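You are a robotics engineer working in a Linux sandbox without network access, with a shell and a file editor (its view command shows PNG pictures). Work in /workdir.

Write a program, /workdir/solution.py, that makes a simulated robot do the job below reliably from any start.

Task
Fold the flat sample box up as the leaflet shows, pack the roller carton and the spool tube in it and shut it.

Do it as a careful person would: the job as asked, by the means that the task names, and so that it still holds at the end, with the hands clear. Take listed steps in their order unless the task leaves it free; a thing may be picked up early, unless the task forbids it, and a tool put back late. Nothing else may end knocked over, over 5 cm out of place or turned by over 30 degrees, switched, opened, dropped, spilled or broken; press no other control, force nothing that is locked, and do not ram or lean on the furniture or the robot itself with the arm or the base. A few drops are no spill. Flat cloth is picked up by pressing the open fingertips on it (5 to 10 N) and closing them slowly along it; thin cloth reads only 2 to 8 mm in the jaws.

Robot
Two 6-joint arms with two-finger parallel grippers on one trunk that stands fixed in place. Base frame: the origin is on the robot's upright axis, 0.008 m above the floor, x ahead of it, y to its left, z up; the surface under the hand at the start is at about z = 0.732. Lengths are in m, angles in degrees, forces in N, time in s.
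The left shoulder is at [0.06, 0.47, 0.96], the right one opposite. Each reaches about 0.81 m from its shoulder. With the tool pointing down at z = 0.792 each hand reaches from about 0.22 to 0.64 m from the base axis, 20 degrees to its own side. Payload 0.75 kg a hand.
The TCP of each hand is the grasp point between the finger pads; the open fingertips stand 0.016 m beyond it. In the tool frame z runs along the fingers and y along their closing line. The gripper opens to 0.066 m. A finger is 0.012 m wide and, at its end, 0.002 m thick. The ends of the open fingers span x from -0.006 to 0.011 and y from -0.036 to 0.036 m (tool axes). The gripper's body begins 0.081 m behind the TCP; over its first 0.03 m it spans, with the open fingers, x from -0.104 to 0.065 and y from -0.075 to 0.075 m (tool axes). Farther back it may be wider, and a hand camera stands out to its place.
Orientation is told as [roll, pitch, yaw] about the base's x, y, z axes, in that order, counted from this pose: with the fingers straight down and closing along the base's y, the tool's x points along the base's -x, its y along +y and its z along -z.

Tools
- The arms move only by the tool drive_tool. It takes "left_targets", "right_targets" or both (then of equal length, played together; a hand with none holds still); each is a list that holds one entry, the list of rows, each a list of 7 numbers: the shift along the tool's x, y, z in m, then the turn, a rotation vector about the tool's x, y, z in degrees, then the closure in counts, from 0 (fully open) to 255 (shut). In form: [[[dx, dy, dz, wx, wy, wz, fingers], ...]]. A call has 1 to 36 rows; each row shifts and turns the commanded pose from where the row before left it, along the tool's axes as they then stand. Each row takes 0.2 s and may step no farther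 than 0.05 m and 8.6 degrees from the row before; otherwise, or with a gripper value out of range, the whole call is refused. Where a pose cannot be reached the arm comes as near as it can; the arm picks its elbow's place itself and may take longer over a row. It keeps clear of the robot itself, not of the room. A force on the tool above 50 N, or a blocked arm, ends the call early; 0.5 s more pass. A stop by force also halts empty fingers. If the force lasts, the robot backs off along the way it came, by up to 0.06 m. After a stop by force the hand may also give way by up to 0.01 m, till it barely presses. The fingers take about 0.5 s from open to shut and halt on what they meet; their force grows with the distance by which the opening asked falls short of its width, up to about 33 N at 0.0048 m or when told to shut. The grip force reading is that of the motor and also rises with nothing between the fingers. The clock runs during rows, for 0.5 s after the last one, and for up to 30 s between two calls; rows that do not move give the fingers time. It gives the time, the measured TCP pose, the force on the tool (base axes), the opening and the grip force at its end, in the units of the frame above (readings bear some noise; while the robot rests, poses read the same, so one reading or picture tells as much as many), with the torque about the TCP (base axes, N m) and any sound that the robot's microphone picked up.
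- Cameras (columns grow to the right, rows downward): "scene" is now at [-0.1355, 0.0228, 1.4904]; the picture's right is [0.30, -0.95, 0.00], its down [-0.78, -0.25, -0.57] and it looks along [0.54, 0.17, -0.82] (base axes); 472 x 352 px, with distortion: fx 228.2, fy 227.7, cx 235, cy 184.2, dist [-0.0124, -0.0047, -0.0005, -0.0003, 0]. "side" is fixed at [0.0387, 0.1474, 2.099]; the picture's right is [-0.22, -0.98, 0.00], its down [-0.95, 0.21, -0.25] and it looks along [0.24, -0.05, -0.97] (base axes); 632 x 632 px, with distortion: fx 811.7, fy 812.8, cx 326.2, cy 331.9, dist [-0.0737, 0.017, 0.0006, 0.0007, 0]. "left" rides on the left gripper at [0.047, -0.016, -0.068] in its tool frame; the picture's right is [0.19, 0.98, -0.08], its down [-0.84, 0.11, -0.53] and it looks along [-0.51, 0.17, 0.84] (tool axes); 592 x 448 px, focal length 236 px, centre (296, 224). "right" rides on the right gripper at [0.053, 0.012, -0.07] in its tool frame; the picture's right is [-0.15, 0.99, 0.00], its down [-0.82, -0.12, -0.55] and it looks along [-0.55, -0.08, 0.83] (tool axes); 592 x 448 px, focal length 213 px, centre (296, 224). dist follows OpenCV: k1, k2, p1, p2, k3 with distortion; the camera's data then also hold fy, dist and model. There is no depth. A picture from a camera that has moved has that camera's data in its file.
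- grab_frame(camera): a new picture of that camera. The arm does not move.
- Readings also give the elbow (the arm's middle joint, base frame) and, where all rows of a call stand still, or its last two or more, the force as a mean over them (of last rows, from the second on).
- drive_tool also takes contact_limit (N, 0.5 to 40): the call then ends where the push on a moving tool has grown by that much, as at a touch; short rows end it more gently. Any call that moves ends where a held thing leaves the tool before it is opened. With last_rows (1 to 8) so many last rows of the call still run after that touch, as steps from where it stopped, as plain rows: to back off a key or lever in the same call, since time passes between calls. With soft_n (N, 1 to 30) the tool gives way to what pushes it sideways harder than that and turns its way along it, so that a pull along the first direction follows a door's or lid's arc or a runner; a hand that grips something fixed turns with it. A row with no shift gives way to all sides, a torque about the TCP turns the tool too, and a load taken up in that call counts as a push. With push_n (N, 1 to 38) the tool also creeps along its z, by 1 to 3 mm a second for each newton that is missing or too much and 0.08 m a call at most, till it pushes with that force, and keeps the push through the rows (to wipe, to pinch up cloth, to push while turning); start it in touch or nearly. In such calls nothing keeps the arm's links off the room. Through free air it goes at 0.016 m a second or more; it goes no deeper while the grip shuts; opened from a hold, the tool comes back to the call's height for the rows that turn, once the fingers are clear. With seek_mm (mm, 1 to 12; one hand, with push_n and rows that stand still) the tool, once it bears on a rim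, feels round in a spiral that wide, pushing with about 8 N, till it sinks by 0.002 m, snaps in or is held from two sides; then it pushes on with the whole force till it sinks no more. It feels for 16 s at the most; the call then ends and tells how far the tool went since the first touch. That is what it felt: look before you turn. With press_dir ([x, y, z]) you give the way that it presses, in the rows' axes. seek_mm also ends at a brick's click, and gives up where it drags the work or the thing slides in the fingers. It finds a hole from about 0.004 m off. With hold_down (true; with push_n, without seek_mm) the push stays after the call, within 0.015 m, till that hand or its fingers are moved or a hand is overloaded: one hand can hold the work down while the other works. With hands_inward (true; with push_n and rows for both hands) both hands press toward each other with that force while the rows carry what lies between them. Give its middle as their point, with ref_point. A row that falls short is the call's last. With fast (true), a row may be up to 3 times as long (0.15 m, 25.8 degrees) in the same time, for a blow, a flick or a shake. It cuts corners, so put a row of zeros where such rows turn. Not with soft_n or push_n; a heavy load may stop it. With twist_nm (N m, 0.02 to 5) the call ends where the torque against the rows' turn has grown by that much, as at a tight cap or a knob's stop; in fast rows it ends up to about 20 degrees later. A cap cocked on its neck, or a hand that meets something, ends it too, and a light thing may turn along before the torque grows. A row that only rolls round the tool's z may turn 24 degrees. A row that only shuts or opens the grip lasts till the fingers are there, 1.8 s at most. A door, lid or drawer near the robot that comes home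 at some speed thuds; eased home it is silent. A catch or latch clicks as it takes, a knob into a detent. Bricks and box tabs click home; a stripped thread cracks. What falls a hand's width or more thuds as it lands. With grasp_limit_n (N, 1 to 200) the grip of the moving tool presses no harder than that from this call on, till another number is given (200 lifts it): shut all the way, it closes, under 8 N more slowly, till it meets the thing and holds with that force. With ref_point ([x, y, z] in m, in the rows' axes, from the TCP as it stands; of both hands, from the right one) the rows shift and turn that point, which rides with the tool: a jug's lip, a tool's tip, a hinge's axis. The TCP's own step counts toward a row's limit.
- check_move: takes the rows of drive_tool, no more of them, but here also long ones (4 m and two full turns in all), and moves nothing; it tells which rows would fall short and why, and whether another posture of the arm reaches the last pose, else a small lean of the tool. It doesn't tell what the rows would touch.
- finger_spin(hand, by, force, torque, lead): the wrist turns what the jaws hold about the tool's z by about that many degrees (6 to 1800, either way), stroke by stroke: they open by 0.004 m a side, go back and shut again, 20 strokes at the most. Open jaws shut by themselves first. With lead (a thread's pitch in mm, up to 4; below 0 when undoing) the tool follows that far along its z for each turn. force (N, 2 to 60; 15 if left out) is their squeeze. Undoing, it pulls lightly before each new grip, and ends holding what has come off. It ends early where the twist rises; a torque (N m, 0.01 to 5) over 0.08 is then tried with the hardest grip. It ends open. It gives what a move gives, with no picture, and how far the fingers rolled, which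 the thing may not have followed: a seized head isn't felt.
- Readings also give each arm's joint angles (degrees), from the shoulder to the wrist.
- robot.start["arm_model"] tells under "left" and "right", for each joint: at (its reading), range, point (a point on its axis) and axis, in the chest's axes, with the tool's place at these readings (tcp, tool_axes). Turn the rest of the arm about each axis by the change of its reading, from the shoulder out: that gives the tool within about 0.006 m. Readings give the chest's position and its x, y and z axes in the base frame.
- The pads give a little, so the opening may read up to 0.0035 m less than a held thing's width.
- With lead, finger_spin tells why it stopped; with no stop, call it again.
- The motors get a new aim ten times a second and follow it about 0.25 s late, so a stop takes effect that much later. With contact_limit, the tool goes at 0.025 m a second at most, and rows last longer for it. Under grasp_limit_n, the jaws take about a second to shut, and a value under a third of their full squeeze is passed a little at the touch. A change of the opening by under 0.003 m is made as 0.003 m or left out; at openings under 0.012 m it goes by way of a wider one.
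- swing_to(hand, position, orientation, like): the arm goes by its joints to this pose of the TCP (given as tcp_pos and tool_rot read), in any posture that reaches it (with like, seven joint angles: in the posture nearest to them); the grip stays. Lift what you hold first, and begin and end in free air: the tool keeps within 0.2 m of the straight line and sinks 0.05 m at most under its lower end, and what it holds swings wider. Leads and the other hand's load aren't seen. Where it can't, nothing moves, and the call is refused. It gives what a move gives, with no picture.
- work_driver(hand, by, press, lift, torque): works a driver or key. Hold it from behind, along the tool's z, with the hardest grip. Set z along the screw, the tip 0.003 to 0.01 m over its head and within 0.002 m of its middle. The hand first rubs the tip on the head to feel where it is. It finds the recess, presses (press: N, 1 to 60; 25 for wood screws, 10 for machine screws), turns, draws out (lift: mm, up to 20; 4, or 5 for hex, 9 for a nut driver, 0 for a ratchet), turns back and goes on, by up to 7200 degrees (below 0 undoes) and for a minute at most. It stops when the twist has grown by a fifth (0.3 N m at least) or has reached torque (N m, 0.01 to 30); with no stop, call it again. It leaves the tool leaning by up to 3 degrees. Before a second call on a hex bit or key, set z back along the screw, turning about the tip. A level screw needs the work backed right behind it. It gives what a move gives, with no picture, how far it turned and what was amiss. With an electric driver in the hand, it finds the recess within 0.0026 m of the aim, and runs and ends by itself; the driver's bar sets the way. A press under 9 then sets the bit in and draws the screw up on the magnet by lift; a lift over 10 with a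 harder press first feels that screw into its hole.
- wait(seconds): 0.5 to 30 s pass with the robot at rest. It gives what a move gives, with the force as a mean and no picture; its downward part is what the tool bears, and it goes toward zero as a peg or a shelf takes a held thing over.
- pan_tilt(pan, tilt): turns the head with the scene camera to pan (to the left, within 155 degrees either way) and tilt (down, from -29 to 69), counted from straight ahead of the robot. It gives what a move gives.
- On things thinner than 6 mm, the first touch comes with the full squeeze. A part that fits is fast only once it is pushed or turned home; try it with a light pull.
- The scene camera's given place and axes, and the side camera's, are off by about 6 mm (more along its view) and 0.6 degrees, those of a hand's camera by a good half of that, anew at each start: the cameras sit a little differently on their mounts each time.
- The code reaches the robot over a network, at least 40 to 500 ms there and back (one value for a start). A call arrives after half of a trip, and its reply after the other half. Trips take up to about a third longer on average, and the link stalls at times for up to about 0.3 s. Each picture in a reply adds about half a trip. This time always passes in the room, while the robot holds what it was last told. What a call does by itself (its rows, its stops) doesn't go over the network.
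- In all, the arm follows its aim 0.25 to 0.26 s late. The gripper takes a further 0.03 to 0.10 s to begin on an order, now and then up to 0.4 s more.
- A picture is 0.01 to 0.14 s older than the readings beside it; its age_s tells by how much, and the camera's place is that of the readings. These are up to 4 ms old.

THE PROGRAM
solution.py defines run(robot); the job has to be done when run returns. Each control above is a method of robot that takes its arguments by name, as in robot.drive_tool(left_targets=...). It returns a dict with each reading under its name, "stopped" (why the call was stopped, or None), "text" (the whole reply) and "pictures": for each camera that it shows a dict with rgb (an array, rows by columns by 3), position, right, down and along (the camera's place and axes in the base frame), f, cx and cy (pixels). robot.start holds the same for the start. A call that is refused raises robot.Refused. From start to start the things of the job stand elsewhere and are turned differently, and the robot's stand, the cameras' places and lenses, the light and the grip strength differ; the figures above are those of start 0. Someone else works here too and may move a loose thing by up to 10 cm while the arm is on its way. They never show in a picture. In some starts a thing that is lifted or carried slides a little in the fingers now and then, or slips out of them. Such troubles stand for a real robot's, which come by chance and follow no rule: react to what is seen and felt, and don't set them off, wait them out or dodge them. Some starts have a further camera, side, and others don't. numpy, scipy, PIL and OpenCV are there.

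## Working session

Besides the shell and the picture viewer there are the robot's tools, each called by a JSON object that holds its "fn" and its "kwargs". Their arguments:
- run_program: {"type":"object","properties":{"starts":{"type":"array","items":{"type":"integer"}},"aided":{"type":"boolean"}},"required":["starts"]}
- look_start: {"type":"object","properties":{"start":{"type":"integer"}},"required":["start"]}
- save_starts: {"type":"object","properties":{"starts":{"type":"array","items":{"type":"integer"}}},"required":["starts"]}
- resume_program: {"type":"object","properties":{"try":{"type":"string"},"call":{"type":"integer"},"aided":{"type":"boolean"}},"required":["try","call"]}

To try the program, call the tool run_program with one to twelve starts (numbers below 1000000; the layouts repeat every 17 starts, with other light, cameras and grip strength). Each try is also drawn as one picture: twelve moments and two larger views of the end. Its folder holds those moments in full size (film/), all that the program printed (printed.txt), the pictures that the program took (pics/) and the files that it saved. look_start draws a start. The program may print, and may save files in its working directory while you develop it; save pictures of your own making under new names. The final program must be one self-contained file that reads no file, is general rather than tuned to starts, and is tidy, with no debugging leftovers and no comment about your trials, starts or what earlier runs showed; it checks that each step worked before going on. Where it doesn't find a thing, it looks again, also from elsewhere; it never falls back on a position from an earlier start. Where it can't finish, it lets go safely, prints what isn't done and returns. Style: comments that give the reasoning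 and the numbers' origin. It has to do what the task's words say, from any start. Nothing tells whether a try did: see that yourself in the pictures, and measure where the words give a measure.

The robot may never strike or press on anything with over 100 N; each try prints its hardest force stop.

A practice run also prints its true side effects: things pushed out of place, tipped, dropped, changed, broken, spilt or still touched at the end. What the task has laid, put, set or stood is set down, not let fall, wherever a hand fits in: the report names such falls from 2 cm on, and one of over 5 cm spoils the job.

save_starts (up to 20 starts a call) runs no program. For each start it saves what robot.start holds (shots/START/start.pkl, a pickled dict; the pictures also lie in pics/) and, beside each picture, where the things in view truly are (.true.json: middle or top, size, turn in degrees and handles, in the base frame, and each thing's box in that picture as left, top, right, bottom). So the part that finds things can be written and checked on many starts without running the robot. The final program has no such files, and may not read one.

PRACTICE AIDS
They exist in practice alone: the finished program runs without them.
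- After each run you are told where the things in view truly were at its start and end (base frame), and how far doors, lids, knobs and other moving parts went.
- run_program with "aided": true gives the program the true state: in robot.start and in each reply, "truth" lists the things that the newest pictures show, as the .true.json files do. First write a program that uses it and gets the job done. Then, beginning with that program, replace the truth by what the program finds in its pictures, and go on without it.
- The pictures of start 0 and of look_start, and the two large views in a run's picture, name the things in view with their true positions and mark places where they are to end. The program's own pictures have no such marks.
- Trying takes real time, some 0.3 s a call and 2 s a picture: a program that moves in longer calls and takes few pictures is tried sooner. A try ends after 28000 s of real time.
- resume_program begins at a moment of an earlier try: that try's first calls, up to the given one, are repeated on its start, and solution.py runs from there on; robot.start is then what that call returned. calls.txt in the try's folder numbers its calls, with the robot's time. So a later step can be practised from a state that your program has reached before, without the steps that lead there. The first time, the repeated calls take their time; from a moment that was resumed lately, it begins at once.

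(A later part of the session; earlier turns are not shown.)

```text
truly, at the end (base frame, m): flat sample box middle [0.359, 0.046, 0.734], turned 163.0 degrees; roller carton middle [0.348, 0.014, 0.746], turned -18.0 degrees; flat sample box inside top [0.358, 0.045, 0.736], turned 163.0 degrees; spool tube middle [0.366, 0.068, 0.747], turned -17.0 degrees; leaflet middle [0.516, -0.369, 0.866], turned -136.0 degrees; flat sample box back wall middle [0.336, -0.026, 0.759], turned to 87.4 degrees (shut 90.0, open 0.0); flat sample box right back ear middle [0.28, -0.004, 0.759], turned to 89.4 degrees (shut 90.0, open 0.0); flat sample box left back ear middle [0.394, -0.039, 0.759], turned to 89.4 degrees (shut 90.0, open 0.0); flat sample box right front ear middle [0.325, 0.131, 0.759], turned to 89.6 degrees (shut 90.0, open 0.0); flat sample box wall top middle [0.38, 0.114, 0.782], turned to 90.3 degrees (shut 90.0, open 0.0); flat sample box front wall middle [0.381, 0.117, 0.759], turned to 89.4 degrees (shut 90.0, open 0.0); flat sample box lid middle [0.356, 0.039, 0.782], turned to 93.0 degrees (shut 90.0, open 0.0); flat sample box inner wall middle [0.379, 0.11, 0.759], turned to 88.9 degrees (shut 90.0, open 0.0); flat sample box lid flap middle [0.377, 0.106, 0.762], turned to 86.5 degrees (shut 90.0, open 0.0); flat sample box right lid wing middle [0.278, 0.067, 0.764], turned to 87.7 degrees (shut 90.0, open 0.0); flat sample box right side middle [0.276, 0.072, 0.759], turned to 89.5 degrees (shut 90.0, open 0.0)
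truly, parts that move: flat sample box left front ear turns from 90 (shut) to 0 (open) degrees: -0 at the start, -0 to 144 on the way, 89.6 at the end; flat sample box left side turns from 90 (shut) to 0 (open) degrees: 0 at the start, 0 to 128 on the way, 89.6 at the end; flat sample box left back ear turns from 90 (shut) to 0 (open) degrees: 0 at the start, -0.7 to 145.3 on the way, 89.4 at the end; flat sample box front wall turns from 90 (shut) to 0 (open) degrees: -0 at the start, -0.1 to 91.2 on the way, 89.4 at the end; flat sample box wall top turns from 90 (shut) to 0 (open) degrees: -0 at the start, -0.2 to 97.4 on the way, 90.3 at the end; flat sample box inner wall turns from 90 (shut) to 0 (open) degrees: 0 at the start, 0 to 112.4 on the way, 88.9 at the end; flat sample box back wall turns from 90 (shut) to 0 (open) degrees: -0 at the start, -1.3 to 90.6 on the way, 87.4 at the end; flat sample box left lid wing turns from 90 (shut) to 0 (open) degrees: 0 at the start, -0.7 to 124.3 on the way, 87.8 at the end
The box is folded, packed and shut.

start 726773: the program ran to its end; ended at 1200 s after 467 calls; force stops 0; side effects: none; picture: runs/083_start726773/film.png
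truly, at the start (base frame, m): flat sample box middle [0.322, -0.118, 0.741], turned 164.0 degrees; roller carton middle [0.449, 0.192, 0.749], turned -133.0 degrees; flat sample box inside top [0.322, -0.119, 0.742], turned 164.0 degrees; spool tube middle [0.319, 0.207, 0.75], turned 37.0 degrees; flat sample box left side middle [0.428, -0.149, 0.741], turned to 0.0 degrees (shut 90.0, open 0.0); flat sample box left front ear middle [0.456, -0.053, 0.741], turned to -0.0 degrees (shut 90.0, open 0.0); flat sample box left back ear middle [0.401, -0.243, 0.741], turned to 0.0 degrees (shut 90.0, open 0.0); flat sample box front wall middle [0.35, -0.023, 0.741], turned to -0.0 degrees (shut 90.0, open 0.0); flat sample box back wall middle [0.294, -0.212, 0.741], turned to -0.0 degrees (shut 90.0, open 0.0); flat sample box wall top middle [0.358, 0.003, 0.741], turned to -0.0 degrees (shut 90.0, open 0.0); flat sample box inner wall middle [0.365, 0.029, 0.741], turned to 0.0 degrees (shut 90.0, open 0.0); flat sample box right side middle [0.216, -0.087, 0.741], turned to 0.0 degrees (shut 90.0, open 0.0); flat sample box left lid wing middle [0.363, -0.332, 0.741], turned to 0.0 degrees (shut 90.0, open 0.0); flat sample box right front ear middle [0.244, 0.009, 0.741], turned to -0.0 degrees (shut 90.0, open 0.0); flat sample box lid middle [0.268, -0.301, 0.741], turned to 0.0 degrees (shut 90.0, open 0.0); flat sample box right back ear middle [0.189, -0.18, 0.741], turned to 0.0 degrees (shut 90.0, open 0.0)
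truly, at the end (base frame, m): flat sample box middle [0.363, 0.013, 0.741], turned 162.0 degrees; roller carton middle [0.351, -0.015, 0.752], turned -17.0 degrees; flat sample box inside top [0.362, 0.012, 0.742], turned 162.0 degrees; spool tube middle [0.372, 0.037, 0.753], turned -18.0 degrees; flat sample box right back ear middle [0.285, -0.036, 0.765], turned to 89.5 degrees (shut 90.0, open 0.0); flat sample box back wall middle [0.34, -0.058, 0.765], turned to 88.7 degrees (shut 90.0, open 0.0); flat sample box left back ear middle [0.398, -0.072, 0.765], turned to 89.5 degrees (shut 90.0, open 0.0); flat sample box lid middle [0.361, 0.008, 0.788], turned to 92.2 degrees (shut 90.0, open 0.0); flat sample box right lid wing middle [0.283, 0.035, 0.769], turned to 87.7 degrees (shut 90.0, open 0.0); flat sample box right side middle [0.28, 0.04, 0.765], turned to 89.3 degrees (shut 90.0, open 0.0); flat sample box right front ear middle [0.329, 0.098, 0.765], turned to 89.6 degrees (shut 90.0, open 0.0); flat sample box left lid wing middle [0.441, -0.015, 0.769], turned to 87.8 degrees (shut 90.0, open 0.0); flat sample box left side middle [0.445, -0.013, 0.765], turned to 90.0 degrees (shut 90.0, open 0.0); flat sample box wall top middle [0.384, 0.081, 0.789], turned to 90.1 degrees (shut 90.0, open 0.0)
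truly, parts that move: flat sample box left side turns from 90 (shut) to 0 (open) degrees: 0 at the start, 0 to 130.4 on the way, 90 at the end; flat sample box left front ear turns from 90 (shut) to 0 (open) degrees: -0 at the start, -0 to 144.3 on the way, 89.6 at the end; flat sample box left back ear turns from 90 (shut) to 0 (open) degrees: 0 at the start, -0.5 to 144.7 on the way, 89.5 at the end; flat sample box front wall turns from 90 (shut) to 0 (open) degrees: -0 at the start, -0.8 to 91.5 on the way, 89.4 at the end; flat sample box back wall turns from 90 (shut) to 0 (open) degrees: -0 at the start, -1.2 to 90.6 on the way, 88.7 at the end; flat sample box wall top turns from 90 (shut) to 0 (open) degrees: -0 at the start, -0.1 to 98.1 on the way, 90.1 at the end; flat sample box inner wall turns from 90 (shut) to 0 (open) degrees: 0 at the start, 0 to 114.1 on the way, 89.1 at the end; flat sample box right side turns from 90 (shut) to 0 (open) degrees: 0 at the start, 0 to 123.1 on the way, 89.3 at the end
The box is folded, packed and shut.

start 590859: the program ran to its end; ended at 1148 s after 466 calls; force stops 0; side effects: none; picture: runs/083_start590859/film.png
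truly, at the start (base frame, m): flat sample box middle [0.479, -0.097, 0.737], turned 176.0 degrees; roller carton middle [0.63, 0.241, 0.746], turned -93.0 degrees; flat sample box inside top [0.478, -0.099, 0.739], turned 176.0 degrees; spool tube middle [0.461, 0.215, 0.747], turned -34.0 degrees; flat sample box right side middle [0.368, -0.09, 0.737], turned to 0.0 degrees (shut 90.0, open 0.0); flat sample box right back ear middle [0.362, -0.187, 0.737], turned to 0.0 degrees (shut 90.0, open 0.0); flat sample box right front ear middle [0.375, 0.01, 0.737], turned to -0.0 degrees (shut 90.0, open 0.0); flat sample box inner wall middle [0.489, 0.055, 0.737], turned to 0.0 degrees (shut 90.0, open 0.0); flat sample box back wall middle [0.472, -0.195, 0.737], turned to -0.0 degrees (shut 90.0, open 0.0); flat sample box wall top middle [0.487, 0.028, 0.737], turned to -0.0 degrees (shut 90.0, open 0.0); flat sample box right lid wing middle [0.365, -0.284, 0.737], turned to 0.0 degrees (shut 90.0, open 0.0); flat sample box front wall middle [0.485, 0.001, 0.737], turned to -0.0 degrees (shut 90.0, open 0.0); flat sample box lid middle [0.465, -0.288, 0.737], turned to 0.0 degrees (shut 90.0, open 0.0); flat sample box left side middle [0.589, -0.105, 0.737], turned to 0.0 degrees (shut 90.0, open 0.0); flat sample box left back ear middle [0.582, -0.202, 0.737], turned to 0.0 degrees (shut 90.0, open 0.0); flat sample box left front ear middle [0.596, -0.005, 0.737], turned to -0.0 degrees (shut 90.0, open 0.0)
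truly, at the end (base frame, m): flat sample box middle [0.359, 0.01, 0.737], turned 163.0 degrees; roller carton middle [0.349, -0.019, 0.749], turned 163.0 degrees; spool tube middle [0.365, 0.034, 0.75], turned -17.0 degrees; flat sample box right back ear middle [0.281, -0.041, 0.761], turned to 89.9 degrees (shut 90.0, open 0.0); flat sample box back wall middle [0.337, -0.061, 0.761], turned to 90.4 degrees (shut 90.0, open 0.0); flat sample box left back ear middle [0.395, -0.075, 0.761], turned to 89.9 degrees (shut 90.0, open 0.0); flat sample box lid middle [0.357, 0.005, 0.784], turned to 90.4 degrees (shut 90.0, open 0.0); flat sample box right lid wing middle [0.279, 0.032, 0.766], turned to 87.7 degrees (shut 90.0, open 0.0); flat sample box right side middle [0.276, 0.035, 0.761], turned to 89.2 degrees (shut 90.0, open 0.0); flat sample box left lid wing middle [0.437, -0.016, 0.766], turned to 87.7 degrees (shut 90.0, open 0.0); flat sample box right front ear middle [0.324, 0.094, 0.762], turned to 89.6 degrees (shut 90.0, open 0.0); flat sample box left side middle [0.442, -0.015, 0.761], turned to 89.2 degrees (shut 90.0, open 0.0); flat sample box wall top middle [0.379, 0.078, 0.785], turned to 89.4 degrees (shut 90.0, open 0.0)
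truly, parts that move: flat sample box right side turns from 90 (shut) to 0 (open) degrees: 0 at the start, 0 to 127.4 on the way, 89.2 at the end; flat sample box right back ear turns from 90 (shut) to 0 (open) degrees: 0 at the start, 0 to 144.2 on the way, 89.9 at the end; flat sample box right front ear turns from 90 (shut) to 0 (open) degrees: -0 at the start, -0 to 144.3 on the way, 89.6 at the end; flat sample box inner wall turns from 90 (shut) to 0 (open) degrees: 0 at the start, 0 to 110.9 on the way, 89.7 at the end; flat sample box back wall turns from 90 (shut) to 0 (open) degrees: -0 at the start, -1.5 to 90.5 on the way, 90.4 at the end; flat sample box wall top turns from 90 (shut) to 0 (open) degrees: -0 at the start, -0.1 to 97.9 on the way, 89.4 at the end; flat sample box right lid wing turns from 90 (shut) to 0 (open) degrees: 0 at the start, 0 to 123.6 on the way, 87.7 at the end; flat sample box front wall turns from 90 (shut) to 0 (open) degrees: -0 at the start, -0.3 to 91.5 on the way, 89.4 at the end
The box is folded, packed and shut.

start 32648: the program ran to its end; ended at 1247 s after 488 calls; force stops 0; side effects: none; picture: runs/083_start32648/film.png
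truly, at the start (base frame, m): flat sample box middle [0.4, -0.109, 0.75], turned -169.0 degrees; roller carton middle [0.566, 0.138, 0.759], turned 32.0 degrees; flat sample box inside top [0.401, -0.111, 0.752], turned -169.0 degrees; spool tube middle [0.325, 0.177, 0.76], turned 152.0 degrees; flat sample box inner wall middle [0.371, 0.041, 0.75], turned to 0.0 degrees (shut 90.0, open 0.0); flat sample box right front ear middle [0.272, -0.033, 0.75], turned to -0.0 degrees (shut 90.0, open 0.0); flat sample box right side middle [0.292, -0.131, 0.75], turned to 0.0 degrees (shut 90.0, open 0.0); flat sample box wall top middle [0.376, 0.014, 0.75], turned to -0.0 degrees (shut 90.0, open 0.0); flat sample box front wall middle [0.381, -0.013, 0.75], turned to -0.0 degrees (shut 90.0, open 0.0); flat sample box right back ear middle [0.311, -0.226, 0.75], turned to 0.0 degrees (shut 90.0, open 0.0); flat sample box left front ear middle [0.489, 0.01, 0.75], turned to -0.0 degrees (shut 90.0, open 0.0); flat sample box back wall middle [0.419, -0.206, 0.75], turned to -0.0 degrees (shut 90.0, open 0.0); flat sample box left side middle [0.509, -0.088, 0.75], turned to 0.0 degrees (shut 90.0, open 0.0); flat sample box right lid wing middle [0.34, -0.319, 0.75], turned to 0.0 degrees (shut 90.0, open 0.0); flat sample box lid middle [0.437, -0.297, 0.75], turned to 0.0 degrees (shut 90.0, open 0.0); flat sample box left back ear middle [0.527, -0.184, 0.75], turned to 0.0 degrees (shut 90.0, open 0.0)
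truly, at the end (base frame, m): flat sample box middle [0.351, 0.018, 0.75], turned 161.0 degrees; roller carton middle [0.341, -0.014, 0.762], turned -19.0 degrees; spool tube middle [0.359, 0.04, 0.763], turned 162.0 degrees; flat sample box right back ear middle [0.272, -0.03, 0.775], turned to 89.6 degrees (shut 90.0, open 0.0); flat sample box back wall middle [0.327, -0.052, 0.775], turned to 89.7 degrees (shut 90.0, open 0.0); flat sample box left back ear middle [0.385, -0.068, 0.775], turned to 89.6 degrees (shut 90.0, open 0.0); flat sample box lid middle [0.349, 0.013, 0.795], turned to 92.9 degrees (shut 90.0, open 0.0); flat sample box right lid wing middle [0.272, 0.042, 0.777], turned to 87.8 degrees (shut 90.0, open 0.0); flat sample box right side middle [0.269, 0.046, 0.775], turned to 89.5 degrees (shut 90.0, open 0.0); flat sample box right front ear middle [0.319, 0.104, 0.775], turned to 89.6 degrees (shut 90.0, open 0.0); flat sample box left lid wing middle [0.428, -0.011, 0.777], turned to 87.8 degrees (shut 90.0, open 0.0); flat sample box wall top middle [0.374, 0.086, 0.799], turned to 90.3 degrees (shut 90.0, open 0.0); flat sample box left side middle [0.433, -0.01, 0.775], turned to 89.6 degrees (shut 90.0, open 0.0); flat sample box front wall middle [0.375, 0.089, 0.775], turned to 89.4 degrees (shut 90.0, open 0.0); flat sample box inner wall middle [0.373, 0.082, 0.775], turned to 88.9 degrees (shut 90.0, open 0.0)
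truly, parts that move: flat sample box inner wall turns from 90 (shut) to 0 (open) degrees: 0 at the start, 0 to 111 on the way, 88.9 at the end; flat sample box right front ear turns from 90 (shut) to 0 (open) degrees: -0 at the start, -0 to 145.2 on the way, 89.6 at the end; flat sample box right side turns from 90 (shut) to 0 (open) degrees: 0 at the start, 0 to 128.9 on the way, 89.5 at the end; flat sample box wall top turns from 90 (shut) to 0 (open) degrees: -0 at the start, -0.1 to 97.8 on the way, 90.3 at the end; flat sample box front wall turns from 90 (shut) to 0 (open) degrees: -0 at the start, -0.4 to 91.4 on the way, 89.4 at the end; flat sample box right back ear turns from 90 (shut) to 0 (open) degrees: 0 at the start, 0 to 144.6 on the way, 89.6 at the end; flat sample box left front ear turns from 90 (shut) to 0 (open) degrees: -0 at the start, -0.1 to 144.7 on the way, 89.6 at the end; flat sample box back wall turns from 90 (shut) to 0 (open) degrees: -0 at the start, -1.3 to 90.6 on the way, 89.7 at the end
The box is folded, packed and shut.

start 519104: the program ran to its end; ended at 1197 s after 462 calls; force stops 0; side effects: none; picture: runs/083_start519104/film.png
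truly, at the start (base frame, m): flat sample box middle [0.461, -0.133, 0.743], turned 167.0 degrees; roller carton middle [0.554, 0.09, 0.752], turned -32.0 degrees; flat sample box inside top [0.46, -0.134, 0.745], turned 167.0 degrees; spool tube middle [0.265, -0.004, 0.753], turned 107.0 degrees; flat sample box right back ear middle [0.332, -0.204, 0.743], turned to 0.0 degrees (shut 90.0, open 0.0); flat sample box right side middle [0.353, -0.108, 0.743], turned to 0.0 degrees (shut 90.0, open 0.0); flat sample box right lid wing middle [0.32, -0.3, 0.743], turned to 0.0 degrees (shut 90.0, open 0.0); flat sample box back wall middle [0.439, -0.229, 0.743], turned to -0.0 degrees (shut 90.0, open 0.0); flat sample box right front ear middle [0.375, -0.011, 0.743], turned to -0.0 degrees (shut 90.0, open 0.0); flat sample box lid middle [0.419, -0.319, 0.743], turned to 0.0 degrees (shut 90.0, open 0.0); flat sample box front wall middle [0.482, -0.037, 0.743], turned to -0.0 degrees (shut 90.0, open 0.0); flat sample box wall top middle [0.488, -0.01, 0.743], turned to -0.0 degrees (shut 90.0, open 0.0); flat sample box left back ear middle [0.547, -0.252, 0.743], turned to 0.0 degrees (shut 90.0, open 0.0); flat sample box lid flap middle [0.399, -0.406, 0.743], turned to 0.0 degrees (shut 90.0, open 0.0); flat sample box left side middle [0.569, -0.157, 0.743], turned to 0.0 degrees (shut 90.0, open 0.0); flat sample box inner wall middle [0.494, 0.016, 0.743], turned to 0.0 degrees (shut 90.0, open 0.0)
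truly, at the end (base frame, m): flat sample box middle [0.355, 0.015, 0.743], turned 162.0 degrees; roller carton middle [0.344, -0.014, 0.755], turned -18.0 degrees; flat sample box inside top [0.354, 0.014, 0.745], turned 162.0 degrees; spool tube middle [0.365, 0.039, 0.756], turned 162.0 degrees; flat sample box right back ear middle [0.276, -0.034, 0.768], turned to 89.7 degrees (shut 90.0, open 0.0); flat sample box back wall middle [0.332, -0.055, 0.767], turned to 90.2 degrees (shut 90.0, open 0.0); flat sample box left back ear middle [0.389, -0.07, 0.767], turned to 89.7 degrees (shut 90.0, open 0.0); flat sample box lid middle [0.353, 0.011, 0.789], turned to 92.0 degrees (shut 90.0, open 0.0); flat sample box right lid wing middle [0.275, 0.039, 0.77], turned to 87.8 degrees (shut 90.0, open 0.0); flat sample box right side middle [0.272, 0.042, 0.767], turned to 89.4 degrees (shut 90.0, open 0.0); flat sample box right front ear middle [0.322, 0.101, 0.768], turned to 89.6 degrees (shut 90.0, open 0.0); flat sample box left lid wing middle [0.433, -0.013, 0.77], turned to 87.9 degrees (shut 90.0, open 0.0); flat sample box left side middle [0.437, -0.012, 0.767], turned to 90.7 degrees (shut 90.0, open 0.0); flat sample box wall top middle [0.377, 0.083, 0.791], turned to 90.3 degrees (shut 90.0, open 0.0); flat sample box front wall middle [0.378, 0.086, 0.767], turned to 89.4 degrees (shut 90.0, open 0.0)
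truly, parts that move: flat sample box right back ear turns from 90 (shut) to 0 (open) degrees: 0 at the start, 0 to 144.4 on the way, 89.7 at the end; flat sample box right side turns from 90 (shut) to 0 (open) degrees: 0 at the start, 0 to 128.1 on the way, 89.4 at the end; flat sample box right lid wing turns from 90 (shut) to 0 (open) degrees: 0 at the start, 0 to 124.2 on the way, 87.8 at the end; flat sample box back wall turns from 90 (shut) to 0 (open) degrees: -0 at the start, -1.3 to 90.6 on the way, 90.2 at the end; flat sample box right front ear turns from 90 (shut) to 0 (open) degrees: -0 at the start, -0.1 to 144.7 on the way, 89.6 at the end; flat sample box lid turns from 90 (shut) to 0 (open) degrees: 0 at the start, -0.4 to 92 on the way, 92 at the end; flat sample box front wall turns from 90 (shut) to 0 (open) degrees: -0 at the start, -0.5 to 91.2 on the way, 89.4 at the end; flat sample box wall top turns from 90 (shut) to 0 (open) degrees: -0 at the start, -0.1 to 97.8 on the way, 90.3 at the end
The box is folded, packed and shut.

start 277807: the program ran to its end; ended at 1243 s after 455 calls; force stops 0; side effects: none; picture: runs/083_start277807/film.png
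truly, at the start (base frame, m): flat sample box middle [0.424, -0.06, 0.74], turned 171.0 degrees; roller carton middle [0.443, 0.253, 0.748], turned 38.0 degrees; flat sample box inside top [0.424, -0.062, 0.741], turned 171.0 degrees; spool tube middle [0.319, 0.177, 0.749], turned 81.0 degrees; flat sample box right side middle [0.314, -0.043, 0.74], turned to 0.0 degrees (shut 90.0, open 0.0); flat sample box right back ear middle [0.3, -0.14, 0.74], turned to 0.0 degrees (shut 90.0, open 0.0); flat sample box right front ear middle [0.33, 0.056, 0.74], turned to -0.0 degrees (shut 90.0, open 0.0); flat sample box inner wall middle [0.447, 0.091, 0.74], turned to 0.0 degrees (shut 90.0, open 0.0); flat sample box back wall middle [0.409, -0.157, 0.74], turned to -0.0 degrees (shut 90.0, open 0.0); flat sample box front wall middle [0.439, 0.037, 0.74], turned to -0.0 degrees (shut 90.0, open 0.0); flat sample box wall top middle [0.443, 0.064, 0.74], turned to -0.0 degrees (shut 90.0, open 0.0); flat sample box right lid wing middle [0.295, -0.237, 0.74], turned to 0.0 degrees (shut 90.0, open 0.0); flat sample box lid middle [0.395, -0.249, 0.74], turned to 0.0 degrees (shut 90.0, open 0.0); flat sample box left side middle [0.533, -0.077, 0.74], turned to 0.0 degrees (shut 90.0, open 0.0); flat sample box left back ear middle [0.518, -0.173, 0.74], turned to 0.0 degrees (shut 90.0, open 0.0); flat sample box left front ear middle [0.548, 0.022, 0.74], turned to -0.0 degrees (shut 90.0, open 0.0)
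truly, at the end (base frame, m): flat sample box middle [0.367, 0.008, 0.74], turned 161.0 degrees; roller carton middle [0.349, -0.02, 0.751], turned -20.0 degrees; spool tube middle [0.375, 0.033, 0.752], turned 161.0 degrees; flat sample box right back ear middle [0.287, -0.039, 0.764], turned to 89.4 degrees (shut 90.0, open 0.0); flat sample box back wall middle [0.342, -0.063, 0.764], turned to 88.0 degrees (shut 90.0, open 0.0); flat sample box left back ear middle [0.4, -0.079, 0.764], turned to 89.5 degrees (shut 90.0, open 0.0); flat sample box lid middle [0.365, 0.002, 0.787], turned to 92.6 degrees (shut 90.0, open 0.0); flat sample box right lid wing middle [0.287, 0.032, 0.769], turned to 87.7 degrees (shut 90.0, open 0.0); flat sample box right side middle [0.285, 0.037, 0.764], turned to 89.3 degrees (shut 90.0, open 0.0); flat sample box left lid wing middle [0.444, -0.023, 0.769], turned to 87.8 degrees (shut 90.0, open 0.0); flat sample box left side middle [0.448, -0.021, 0.764], turned to 89.8 degrees (shut 90.0, open 0.0); flat sample box wall top middle [0.39, 0.075, 0.788], turned to 91.3 degrees (shut 90.0, open 0.0)
truly, parts that move: flat sample box right side turns from 90 (shut) to 0 (open) degrees: 0 at the start, 0 to 122.8 on the way, 89.3 at the end; flat sample box right back ear turns from 90 (shut) to 0 (open) degrees: 0 at the start, 0 to 145.1 on the way, 89.4 at the end; flat sample box right front ear turns from 90 (shut) to 0 (open) degrees: -0 at the start, -0 to 144.7 on the way, 89.6 at the end; flat sample box inner wall turns from 90 (shut) to 0 (open) degrees: 0 at the start, 0 to 113.7 on the way, 87.8 at the end; flat sample box back wall turns from 90 (shut) to 0 (open) degrees: -0 at the start, -1.8 to 90.6 on the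 way, 88 at the end; flat sample box front wall turns from 90 (shut) to 0 (open) degrees: -0 at the start, -1.1 to 91.4 on the way, 89.4 at the end; flat sample box wall top turns from 90 (shut) to 0 (open) degrees: -0 at the start, -0.1 to 97.8 on the way, 91.3 at the end; flat sample box right lid wing turns from 90 (shut) to 0 (open) degrees: 0 at the start, 0 to 124.5 on the way, 87.7 at the end
The box is folded, packed and shut.

start 723378: the program ran to its end; ended at 1302 s after 481 calls; force stops 0; side effects: none; picture: runs/083_start723378/film.png
truly, at the start (base frame, m): flat sample box middle [0.424, -0.187, 0.741], turned 178.0 degrees; roller carton middle [0.559, 0.043, 0.75], turned -113.0 degrees; flat sample box inside top [0.424, -0.188, 0.743], turned 178.0 degrees; spool tube middle [0.341, 0.074, 0.751], turned -58.0 degrees; flat sample box back wall middle [0.42, -0.285, 0.741], turned to -0.0 degrees (shut 90.0, open 0.0); flat sample box left back ear middle [0.531, -0.288, 0.741], turned to 0.0 degrees (shut 90.0, open 0.0); flat sample box lid middle [0.417, -0.378, 0.741], turned to 0.0 degrees (shut 90.0, open 0.0); flat sample box left lid wing middle [0.517, -0.385, 0.741], turned to 0.0 degrees (shut 90.0, open 0.0); leaflet middle [0.676, -0.291, 0.873], turned -101.0 degrees; flat sample box left side middle [0.535, -0.191, 0.741], turned to 0.0 degrees (shut 90.0, open 0.0); flat sample box right back ear middle [0.31, -0.28, 0.741], turned to 0.0 degrees (shut 90.0, open 0.0); flat sample box right lid wing middle [0.317, -0.377, 0.741], turned to 0.0 degrees (shut 90.0, open 0.0); flat sample box lid flap middle [0.413, -0.466, 0.741], turned to 0.0 degrees (shut 90.0, open 0.0); flat sample box right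 side middle [0.314, -0.182, 0.741], turned to 0.0 degrees (shut 90.0, open 0.0); flat sample box front wall middle [0.428, -0.088, 0.741], turned to -0.0 degrees (shut 90.0, open 0.0); flat sample box inner wall middle [0.43, -0.034, 0.741], turned to 0.0 degrees (shut 90.0, open 0.0)
truly, at the end (base frame, m): flat sample box middle [0.367, 0.021, 0.741], turned 163.0 degrees; roller carton middle [0.357, -0.009, 0.753], turned -17.0 degrees; flat sample box inside top [0.367, 0.019, 0.743], turned 163.0 degrees; spool tube middle [0.374, 0.044, 0.754], turned 163.0 degrees; flat sample box right back ear middle [0.289, -0.029, 0.766], turned to 89.6 degrees (shut 90.0, open 0.0); flat sample box back wall middle [0.345, -0.05, 0.766], turned to 90.0 degrees (shut 90.0, open 0.0); flat sample box left back ear middle [0.403, -0.064, 0.765], turned to 89.6 degrees (shut 90.0, open 0.0); flat sample box lid middle [0.366, 0.016, 0.786], turned to 92.7 degrees (shut 90.0, open 0.0); flat sample box right lid wing middle [0.288, 0.043, 0.768], turned to 87.8 degrees (shut 90.0, open 0.0); flat sample box right front ear middle [0.334, 0.106, 0.766], turned to 89.6 degrees (shut 90.0, open 0.0); flat sample box right side middle [0.285, 0.047, 0.766], turned to 89.5 degrees (shut 90.0, open 0.0); flat sample box wall top middle [0.389, 0.089, 0.789], turned to 91.2 degrees (shut 90.0, open 0.0); flat sample box left lid wing middle [0.446, -0.006, 0.768], turned to 87.9 degrees (shut 90.0, open 0.0); flat sample box front wall middle [0.39, 0.092, 0.766], turned to 89.4 degrees (shut 90.0, open 0.0); flat sample box left side middle [0.45, -0.005, 0.766], turned to 90.2 degrees (shut 90.0, open 0.0)
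truly, parts that move: flat sample box back wall turns from 90 (shut) to 0 (open) degrees: -0 at the start, -1.4 to 90.6 on the way, 90 at the end; flat sample box left back ear turns from 90 (shut) to 0 (open) degrees: 0 at the start, 0 to 145 on the way, 89.6 at the end; flat sample box lid turns from 90 (shut) to 0 (open) degrees: 0 at the start, -0.6 to 92.7 on the way, 92.7 at the end; flat sample box left lid wing turns from 90 (shut) to 0 (open) degrees: 0 at the start, 0 to 124.8 on the way, 87.9 at the end; flat sample box left side turns from 90 (shut) to 0 (open) degrees: 0 at the start, 0 to 128.3 on the way, 90.2 at the end; flat sample box right back ear turns from 90 (shut) to 0 (open) degrees: 0 at the start, 0 to 144.4 on the way, 89.6 at the end; flat sample box right lid wing turns from 90 (shut) to 0 (open) degrees: 0 at the start, 0 to 124.7 on the way, 87.8 at the end; flat sample box lid flap turns from 90 (shut) to 0 (open) degrees: 0 at the start, -11.9 to 108.3 on the way, 87.4 at the end
The box is folded, packed and shut.
```

```bash
cd /workdir && cmp solution.py final_083.py && echo same && wc solution.py && ls runs | grep '^083' && for d in runs/083_*; do echo "== $d"; cat $d/printed.txt | tail -8; grep -n -i "held thing left\|left the" $d/calls.txt | cut -c1-200; done
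```

```text
same
  2413  16646 130947 solution.py
083_start277807
083_start284921
083_start32648
083_start399775
083_start519104
083_start590859
083_start694314
083_start723378
083_start726773
083_start769577
083_start824658
083_start826763
== runs/083_start277807
The box is folded, packed and shut.
== runs/083_start284921
The box is folded, packed and shut.
== runs/083_start32648
The box is folded, packed and shut.
== runs/083_start399775
The box is folded, packed and shut.
== runs/083_start519104
The box is folded, packed and shut.
== runs/083_start590859
The box is folded, packed and shut.
== runs/083_start694314
The box is folded, packed and shut.
== runs/083_start723378
The box is folded, packed and shut.
== runs/083_start726773
The box is folded, packed and shut.
== runs/083_start769577
The box is folded, packed and shut.
== runs/083_start824658
The box is folded, packed and shut.
== runs/083_start826763
The box is folded, packed and shut.
```

View /workdir/runs/083_start824658/film.png

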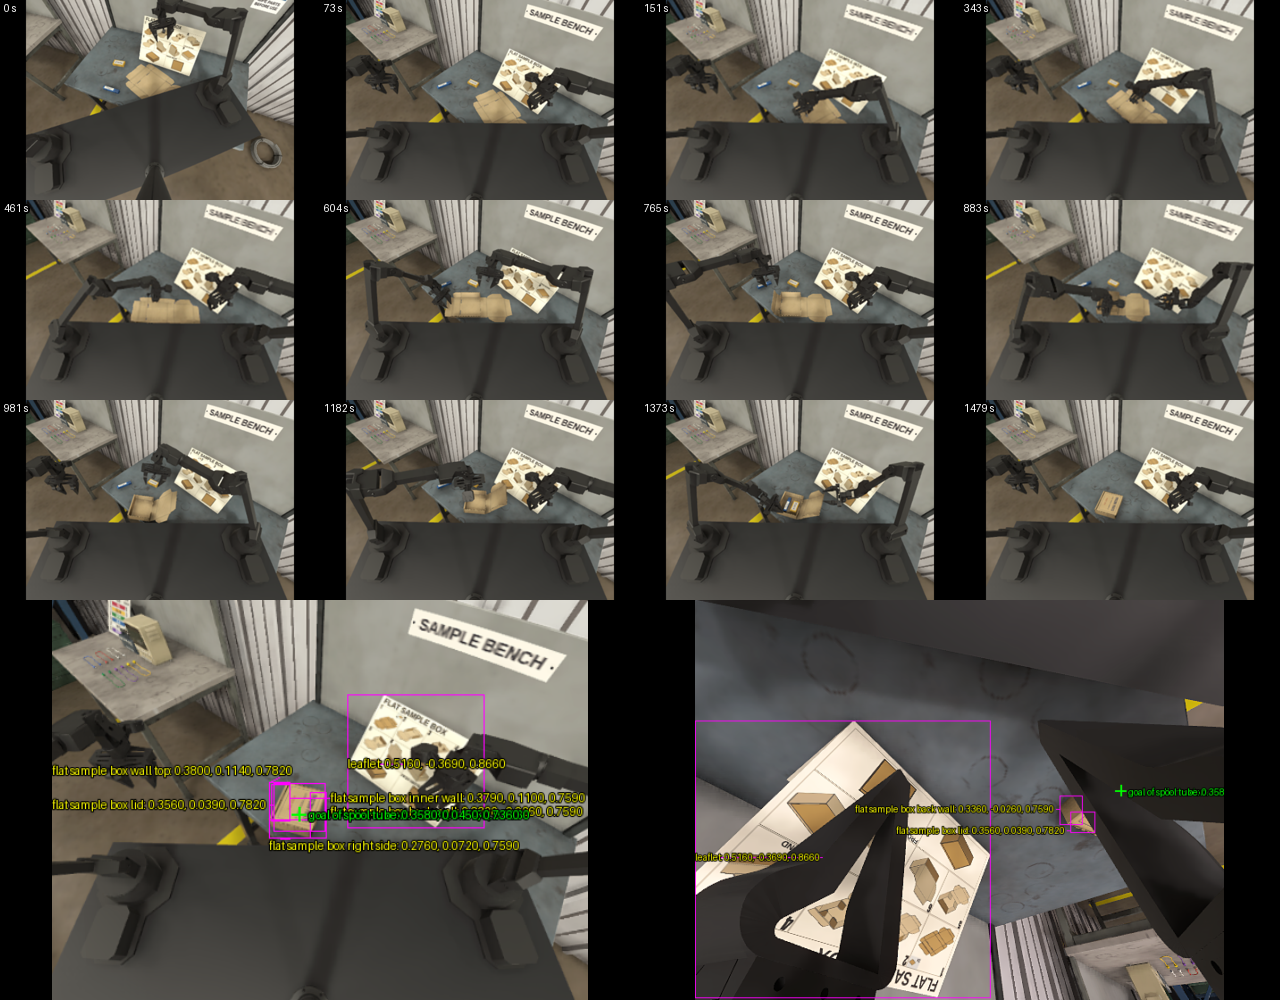

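```bash
cd /workdir && ls runs/083_start824658 && head -5 runs/083_start824658/calls.txt | cut -c1-300; wc -l runs/083_*/calls.txt; cat runs/083_*/calls.txt | grep -o -i "stop[a-z]*:.*" | sed 's/[0-9.]\+/N/g' | cut -c1-100 | sort | uniq -c | sort -rn | head -20
```

```text
calls.txt
film
film.png
pics
printed.txt
solution.py
1 1.7 s swing_to
2 3.7 s swing_to
3 5.4 s pan_tilt
4 7.4 s wait
5 7.8 s grab_frame
   455 runs/083_start277807/calls.txt
   486 runs/083_start284921/calls.txt
   488 runs/083_start32648/calls.txt
   491 runs/083_start399775/calls.txt
   462 runs/083_start519104/calls.txt
   466 runs/083_start590859/calls.txt
   480 runs/083_start694314/calls.txt
   481 runs/083_start723378/calls.txt
   467 runs/083_start726773/calls.txt
   450 runs/083_start769577/calls.txt
   502 runs/083_start824658/calls.txt
   517 runs/083_start826763/calls.txt
  5745 total
```

{"fn": "run_program", "kwargs": {"starts": [58118,175096,126477,414560,522936,275048,424550,606137,113945,639768,278120,14958], "aided": false}}

```text
start 58118: the program ran to its end; ended at 1242 s after 511 calls; force stops 0; side effects: none; picture: runs/084_start58118/film.png
truly, at the start (base frame, m): flat sample box middle [0.304, -0.056, 0.746], turned -166.0 degrees; roller carton middle [0.398, 0.208, 0.754], turned -25.0 degrees; flat sample box inside top [0.304, -0.058, 0.747], turned -166.0 degrees; spool tube middle [0.542, 0.172, 0.755], turned 75.0 degrees; flat sample box left back ear middle [0.435, -0.125, 0.746], turned to 0.0 degrees (shut 90.0, open 0.0); flat sample box back wall middle [0.327, -0.151, 0.746], turned to -0.0 degrees (shut 90.0, open 0.0); flat sample box left side middle [0.412, -0.03, 0.746], turned to 0.0 degrees (shut 90.0, open 0.0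); flat sample box left lid wing middle [0.448, -0.221, 0.746], turned to 0.0 degrees (shut 90.0, open 0.0); flat sample box lid middle [0.35, -0.242, 0.746], turned to 0.0 degrees (shut 90.0, open 0.0); flat sample box right back ear middle [0.22, -0.177, 0.746], turned to 0.0 degrees (shut 90.0, open 0.0); flat sample box right lid wing middle [0.253, -0.269, 0.746], turned to 0.0 degrees (shut 90.0, open 0.0); flat sample box right side middle [0.197, -0.082, 0.746], turned to 0.0 degrees (shut 90.0, open 0.0); flat sample box left front ear middle [0.388, 0.067, 0.746], turned to -0.0 degrees (shut 90.0, open 0.0); flat sample box lid flap middle [0.371, -0.328, 0.746], turned to 0.0 degrees (shut 90.0, open 0.0); flat sample box front wall middle [0.281, 0.039, 0.746], turned to -0.0 degrees (shut 90.0, open 0.0); flat sample box inner wall middle [0.268, 0.092, 0.746], turned to 0.0 degrees (shut 90.0, open 0.0)
truly, at the end (base frame, m): flat sample box middle [0.354, 0.015, 0.746], turned 163.0 degrees; roller carton middle [0.341, -0.012, 0.757], turned 163.0 degrees; flat sample box inside top [0.354, 0.014, 0.747], turned 163.0 degrees; spool tube middle [0.364, 0.038, 0.758], turned -17.0 degrees; flat sample box right back ear middle [0.276, -0.035, 0.77], turned to 89.5 degrees (shut 90.0, open 0.0); flat sample box back wall middle [0.332, -0.056, 0.77], turned to 88.9 degrees (shut 90.0, open 0.0); flat sample box left back ear middle [0.39, -0.07, 0.77], turned to 89.5 degrees (shut 90.0, open 0.0); flat sample box lid middle [0.352, 0.01, 0.792], turned to 92.3 degrees (shut 90.0, open 0.0); flat sample box right lid wing middle [0.274, 0.037, 0.774], turned to 87.7 degrees (shut 90.0, open 0.0); flat sample box right side middle [0.271, 0.041,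 0.77], turned to 89.3 degrees (shut 90.0, open 0.0); flat sample box right front ear middle [0.32, 0.1, 0.77], turned to 89.6 degrees (shut 90.0, open 0.0); flat sample box left lid wing middle [0.432, -0.013, 0.774], turned to 87.8 degrees (shut 90.0, open 0.0); flat sample box wall top middle [0.375, 0.083, 0.794], turned to 89.7 degrees (shut 90.0, open 0.0); flat sample box left side middle [0.437, -0.011, 0.77], turned to 89.7 degrees (shut 90.0, open 0.0); flat sample box front wall middle [0.376, 0.086, 0.77], turned to 89.4 degrees (shut 90.0, open 0.0)
truly, parts that move: flat sample box left back ear turns from 90 (shut) to 0 (open) degrees: 0 at the start, -1 to 145.7 on the way, 89.5 at the end; flat sample box back wall turns from 90 (shut) to 0 (open) degrees: -0 at the start, -1.9 to 90.5 on the way, 88.9 at the end; flat sample box left side turns from 90 (shut) to 0 (open) degrees: 0 at the start, 0 to 129.5 on the way, 89.7 at the end; flat sample box left lid wing turns from 90 (shut) to 0 (open) degrees: 0 at the start, -0.5 to 123.8 on the way, 87.8 at the end; flat sample box lid turns from 90 (shut) to 0 (open) degrees: 0 at the start, -0.2 to 92.3 on the way, 92.3 at the end; flat sample box right back ear turns from 90 (shut) to 0 (open) degrees: 0 at the start, 0 to 144.2 on the way, 89.5 at the end; flat sample box right lid wing turns from 90 (shut) to 0 (open) degrees: 0 at the start, 0 to 124.1 on the way, 87.7 at the end; flat sample box right side turns from 90 (shut) to 0 (open) degrees: 0 at the start, 0 to 128.9 on the way, 89.3 at the end
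The box is folded, packed and shut.

start 175096: the program ran to its end; ended at 1368 s after 539 calls; force stops 0; side effects: none; picture: runs/084_start175096/film.png
truly, at the start (base frame, m): flat sample box middle [0.42, -0.037, 0.735], turned 148.0 degrees; roller carton middle [0.435, 0.181, 0.744], turned 43.0 degrees; flat sample box inside top [0.419, -0.038, 0.737], turned 148.0 degrees; spool tube middle [0.6, 0.228, 0.745], turned 26.0 degrees; flat sample box right back ear middle [0.274, -0.061, 0.735], turned to 0.0 degrees (shut 90.0, open 0.0); flat sample box right side middle [0.326, 0.022, 0.735], turned to 0.0 degrees (shut 90.0, open 0.0); flat sample box back wall middle [0.367, -0.12, 0.735], turned to -0.0 degrees (shut 90.0, open 0.0); flat sample box right lid wing middle [0.231, -0.148, 0.735], turned to 0.0 degrees (shut 90.0, open 0.0); flat sample box lid middle [0.318, -0.199, 0.735], turned to 0.0 degrees (shut 90.0, open 0.0); flat sample box right front ear middle [0.379, 0.107, 0.735], turned to -0.0 degrees (shut 90.0, open 0.0); flat sample box front wall middle [0.472, 0.047, 0.735], turned to -0.0 degrees (shut 90.0, open 0.0); flat sample box left back ear middle [0.461, -0.178, 0.735], turned to 0.0 degrees (shut 90.0, open 0.0); flat sample box lid flap middle [0.271, -0.274, 0.735], turned to 0.0 degrees (shut 90.0, open 0.0); flat sample box wall top middle [0.486, 0.07, 0.735], turned to -0.0 degrees (shut 90.0, open 0.0); flat sample box left side middle [0.513, -0.095, 0.735], turned to 0.0 degrees (shut 90.0, open 0.0); flat sample box left lid wing middle [0.401, -0.254, 0.735], turned to 0.0 degrees (shut 90.0, open 0.0)
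truly, at the end (base frame, m): flat sample box middle [0.365, 0.021, 0.735], turned 164.0 degrees; roller carton middle [0.355, -0.01, 0.747], turned -16.0 degrees; spool tube middle [0.371, 0.044, 0.748], turned -16.0 degrees; flat sample box right back ear middle [0.288, -0.031, 0.759], turned to 89.4 degrees (shut 90.0, open 0.0); flat sample box back wall middle [0.345, -0.051, 0.759], turned to 87.5 degrees (shut 90.0, open 0.0); flat sample box left back ear middle [0.403, -0.063, 0.759], turned to 89.4 degrees (shut 90.0, open 0.0); flat sample box lid middle [0.363, 0.015, 0.781], turned to 94.2 degrees (shut 90.0, open 0.0); flat sample box right lid wing middle [0.284, 0.039, 0.763], turned to 87.8 degrees (shut 90.0, open 0.0); flat sample box right side middle [0.281, 0.045, 0.759], turned to 89.5 degrees (shut 90.0, open 0.0); flat sample box right front ear middle [0.329, 0.105, 0.759], turned to 89.6 degrees (shut 90.0, open 0.0); flat sample box wall top middle [0.384, 0.09, 0.783], turned to 91.1 degrees (shut 90.0, open 0.0); flat sample box left lid wing middle [0.443, -0.005, 0.763], turned to 87.8 degrees (shut 90.0, open 0.0)
truly, parts that move: flat sample box right back ear turns from 90 (shut) to 0 (open) degrees: 0 at the start, 0 to 144.6 on the way, 89.4 at the end; flat sample box right side turns from 90 (shut) to 0 (open) degrees: 0 at the start, 0 to 129.4 on the way, 89.5 at the end; flat sample box back wall turns from 90 (shut) to 0 (open) degrees: -0 at the start, -1.2 to 90.6 on the way, 87.5 at the end; flat sample box right lid wing turns from 90 (shut) to 0 (open) degrees: 0 at the start, -0.1 to 124.8 on the way, 87.8 at the end; flat sample box lid turns from 90 (shut) to 0 (open) degrees: 0 at the start, -0.4 to 94.2 on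 the way, 94.2 at the end; flat sample box right front ear turns from 90 (shut) to 0 (open) degrees: -0 at the start, -0 to 144.5 on the way, 89.6 at the end; flat sample box front wall turns from 90 (shut) to 0 (open) degrees: -0 at the start, -0.2 to 91.4 on the way, 89.4 at the end; flat sample box left back ear turns from 90 (shut) to 0 (open) degrees: 0 at the start, -1 to 144.7 on the way, 89.4 at the end
The box is folded, packed and shut.

start 126477: the program ran to its end; ended at 1094 s after 441 calls; force stops 0; side effects: none; picture: runs/084_start126477/film.png
truly, at the start (base frame, m): flat sample box middle [0.321, 0.046, 0.736], turned -170.0 degrees; roller carton middle [0.463, 0.329, 0.744], turned 140.0 degrees; flat sample box inside top [0.322, 0.044, 0.737], turned -170.0 degrees; spool tube middle [0.254, 0.283, 0.745], turned -157.0 degrees; flat sample box right side middle [0.212, 0.026, 0.736], turned to 0.0 degrees (shut 90.0, open 0.0); flat sample box back wall middle [0.339, -0.051, 0.736], turned to -0.0 degrees (shut 90.0, open 0.0); flat sample box right back ear middle [0.23, -0.07, 0.736], turned to 0.0 degrees (shut 90.0, open 0.0); flat sample box front wall middle [0.303, 0.142, 0.736], turned to -0.0 degrees (shut 90.0, open 0.0); flat sample box right front ear middle [0.194, 0.124, 0.736], turned to -0.0 degrees (shut 90.0, open 0.0); flat sample box wall top middle [0.299, 0.169, 0.736], turned to -0.0 degrees (shut 90.0, open 0.0); flat sample box left side middle [0.43, 0.066, 0.736], turned to 0.0 degrees (shut 90.0, open 0.0); flat sample box left back ear middle [0.448, -0.03, 0.736], turned to 0.0 degrees (shut 90.0, open 0.0); flat sample box inner wall middle [0.294, 0.196, 0.736], turned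 to 0.0 degrees (shut 90.0, open 0.0); flat sample box lid middle [0.356, -0.142, 0.736], turned to 0.0 degrees (shut 90.0, open 0.0); flat sample box right lid wing middle [0.258, -0.163, 0.736], turned to 0.0 degrees (shut 90.0, open 0.0); flat sample box left front ear middle [0.412, 0.164, 0.736], turned to -0.0 degrees (shut 90.0, open 0.0)
truly, at the end (base frame, m): flat sample box middle [0.358, 0.014, 0.736], turned 163.0 degrees; roller carton middle [0.346, -0.015, 0.747], turned -18.0 degrees; spool tube middle [0.365, 0.037, 0.748], turned 163.0 degrees; flat sample box right back ear middle [0.28, -0.035, 0.76], turned to 89.8 degrees (shut 90.0, open 0.0); flat sample box back wall middle [0.336, -0.056, 0.76], turned to 90.3 degrees (shut 90.0, open 0.0); flat sample box left back ear middle [0.394, -0.071, 0.76], turned to 89.8 degrees (shut 90.0, open 0.0); flat sample box lid middle [0.357, 0.01, 0.781], turned to 92.3 degrees (shut 90.0, open 0.0); flat sample box right lid wing middle [0.279, 0.037, 0.762], turned to 87.8 degrees (shut 90.0, open 0.0); flat sample box right side middle [0.276, 0.04, 0.76], turned to 89.4 degrees (shut 90.0, open 0.0); flat sample box right front ear middle [0.325, 0.099, 0.76], turned to 89.6 degrees (shut 90.0, open 0.0); flat sample box left lid wing middle [0.437, -0.013, 0.762], turned to 87.8 degrees (shut 90.0, open 0.0); flat sample box wall top middle [0.379, 0.082, 0.784], turned to 90.9 degrees (shut 90.0, open 0.0); flat sample box left side middle [0.441, -0.011, 0.76], turned to 89.4 degrees (shut 90.0, open 0.0)
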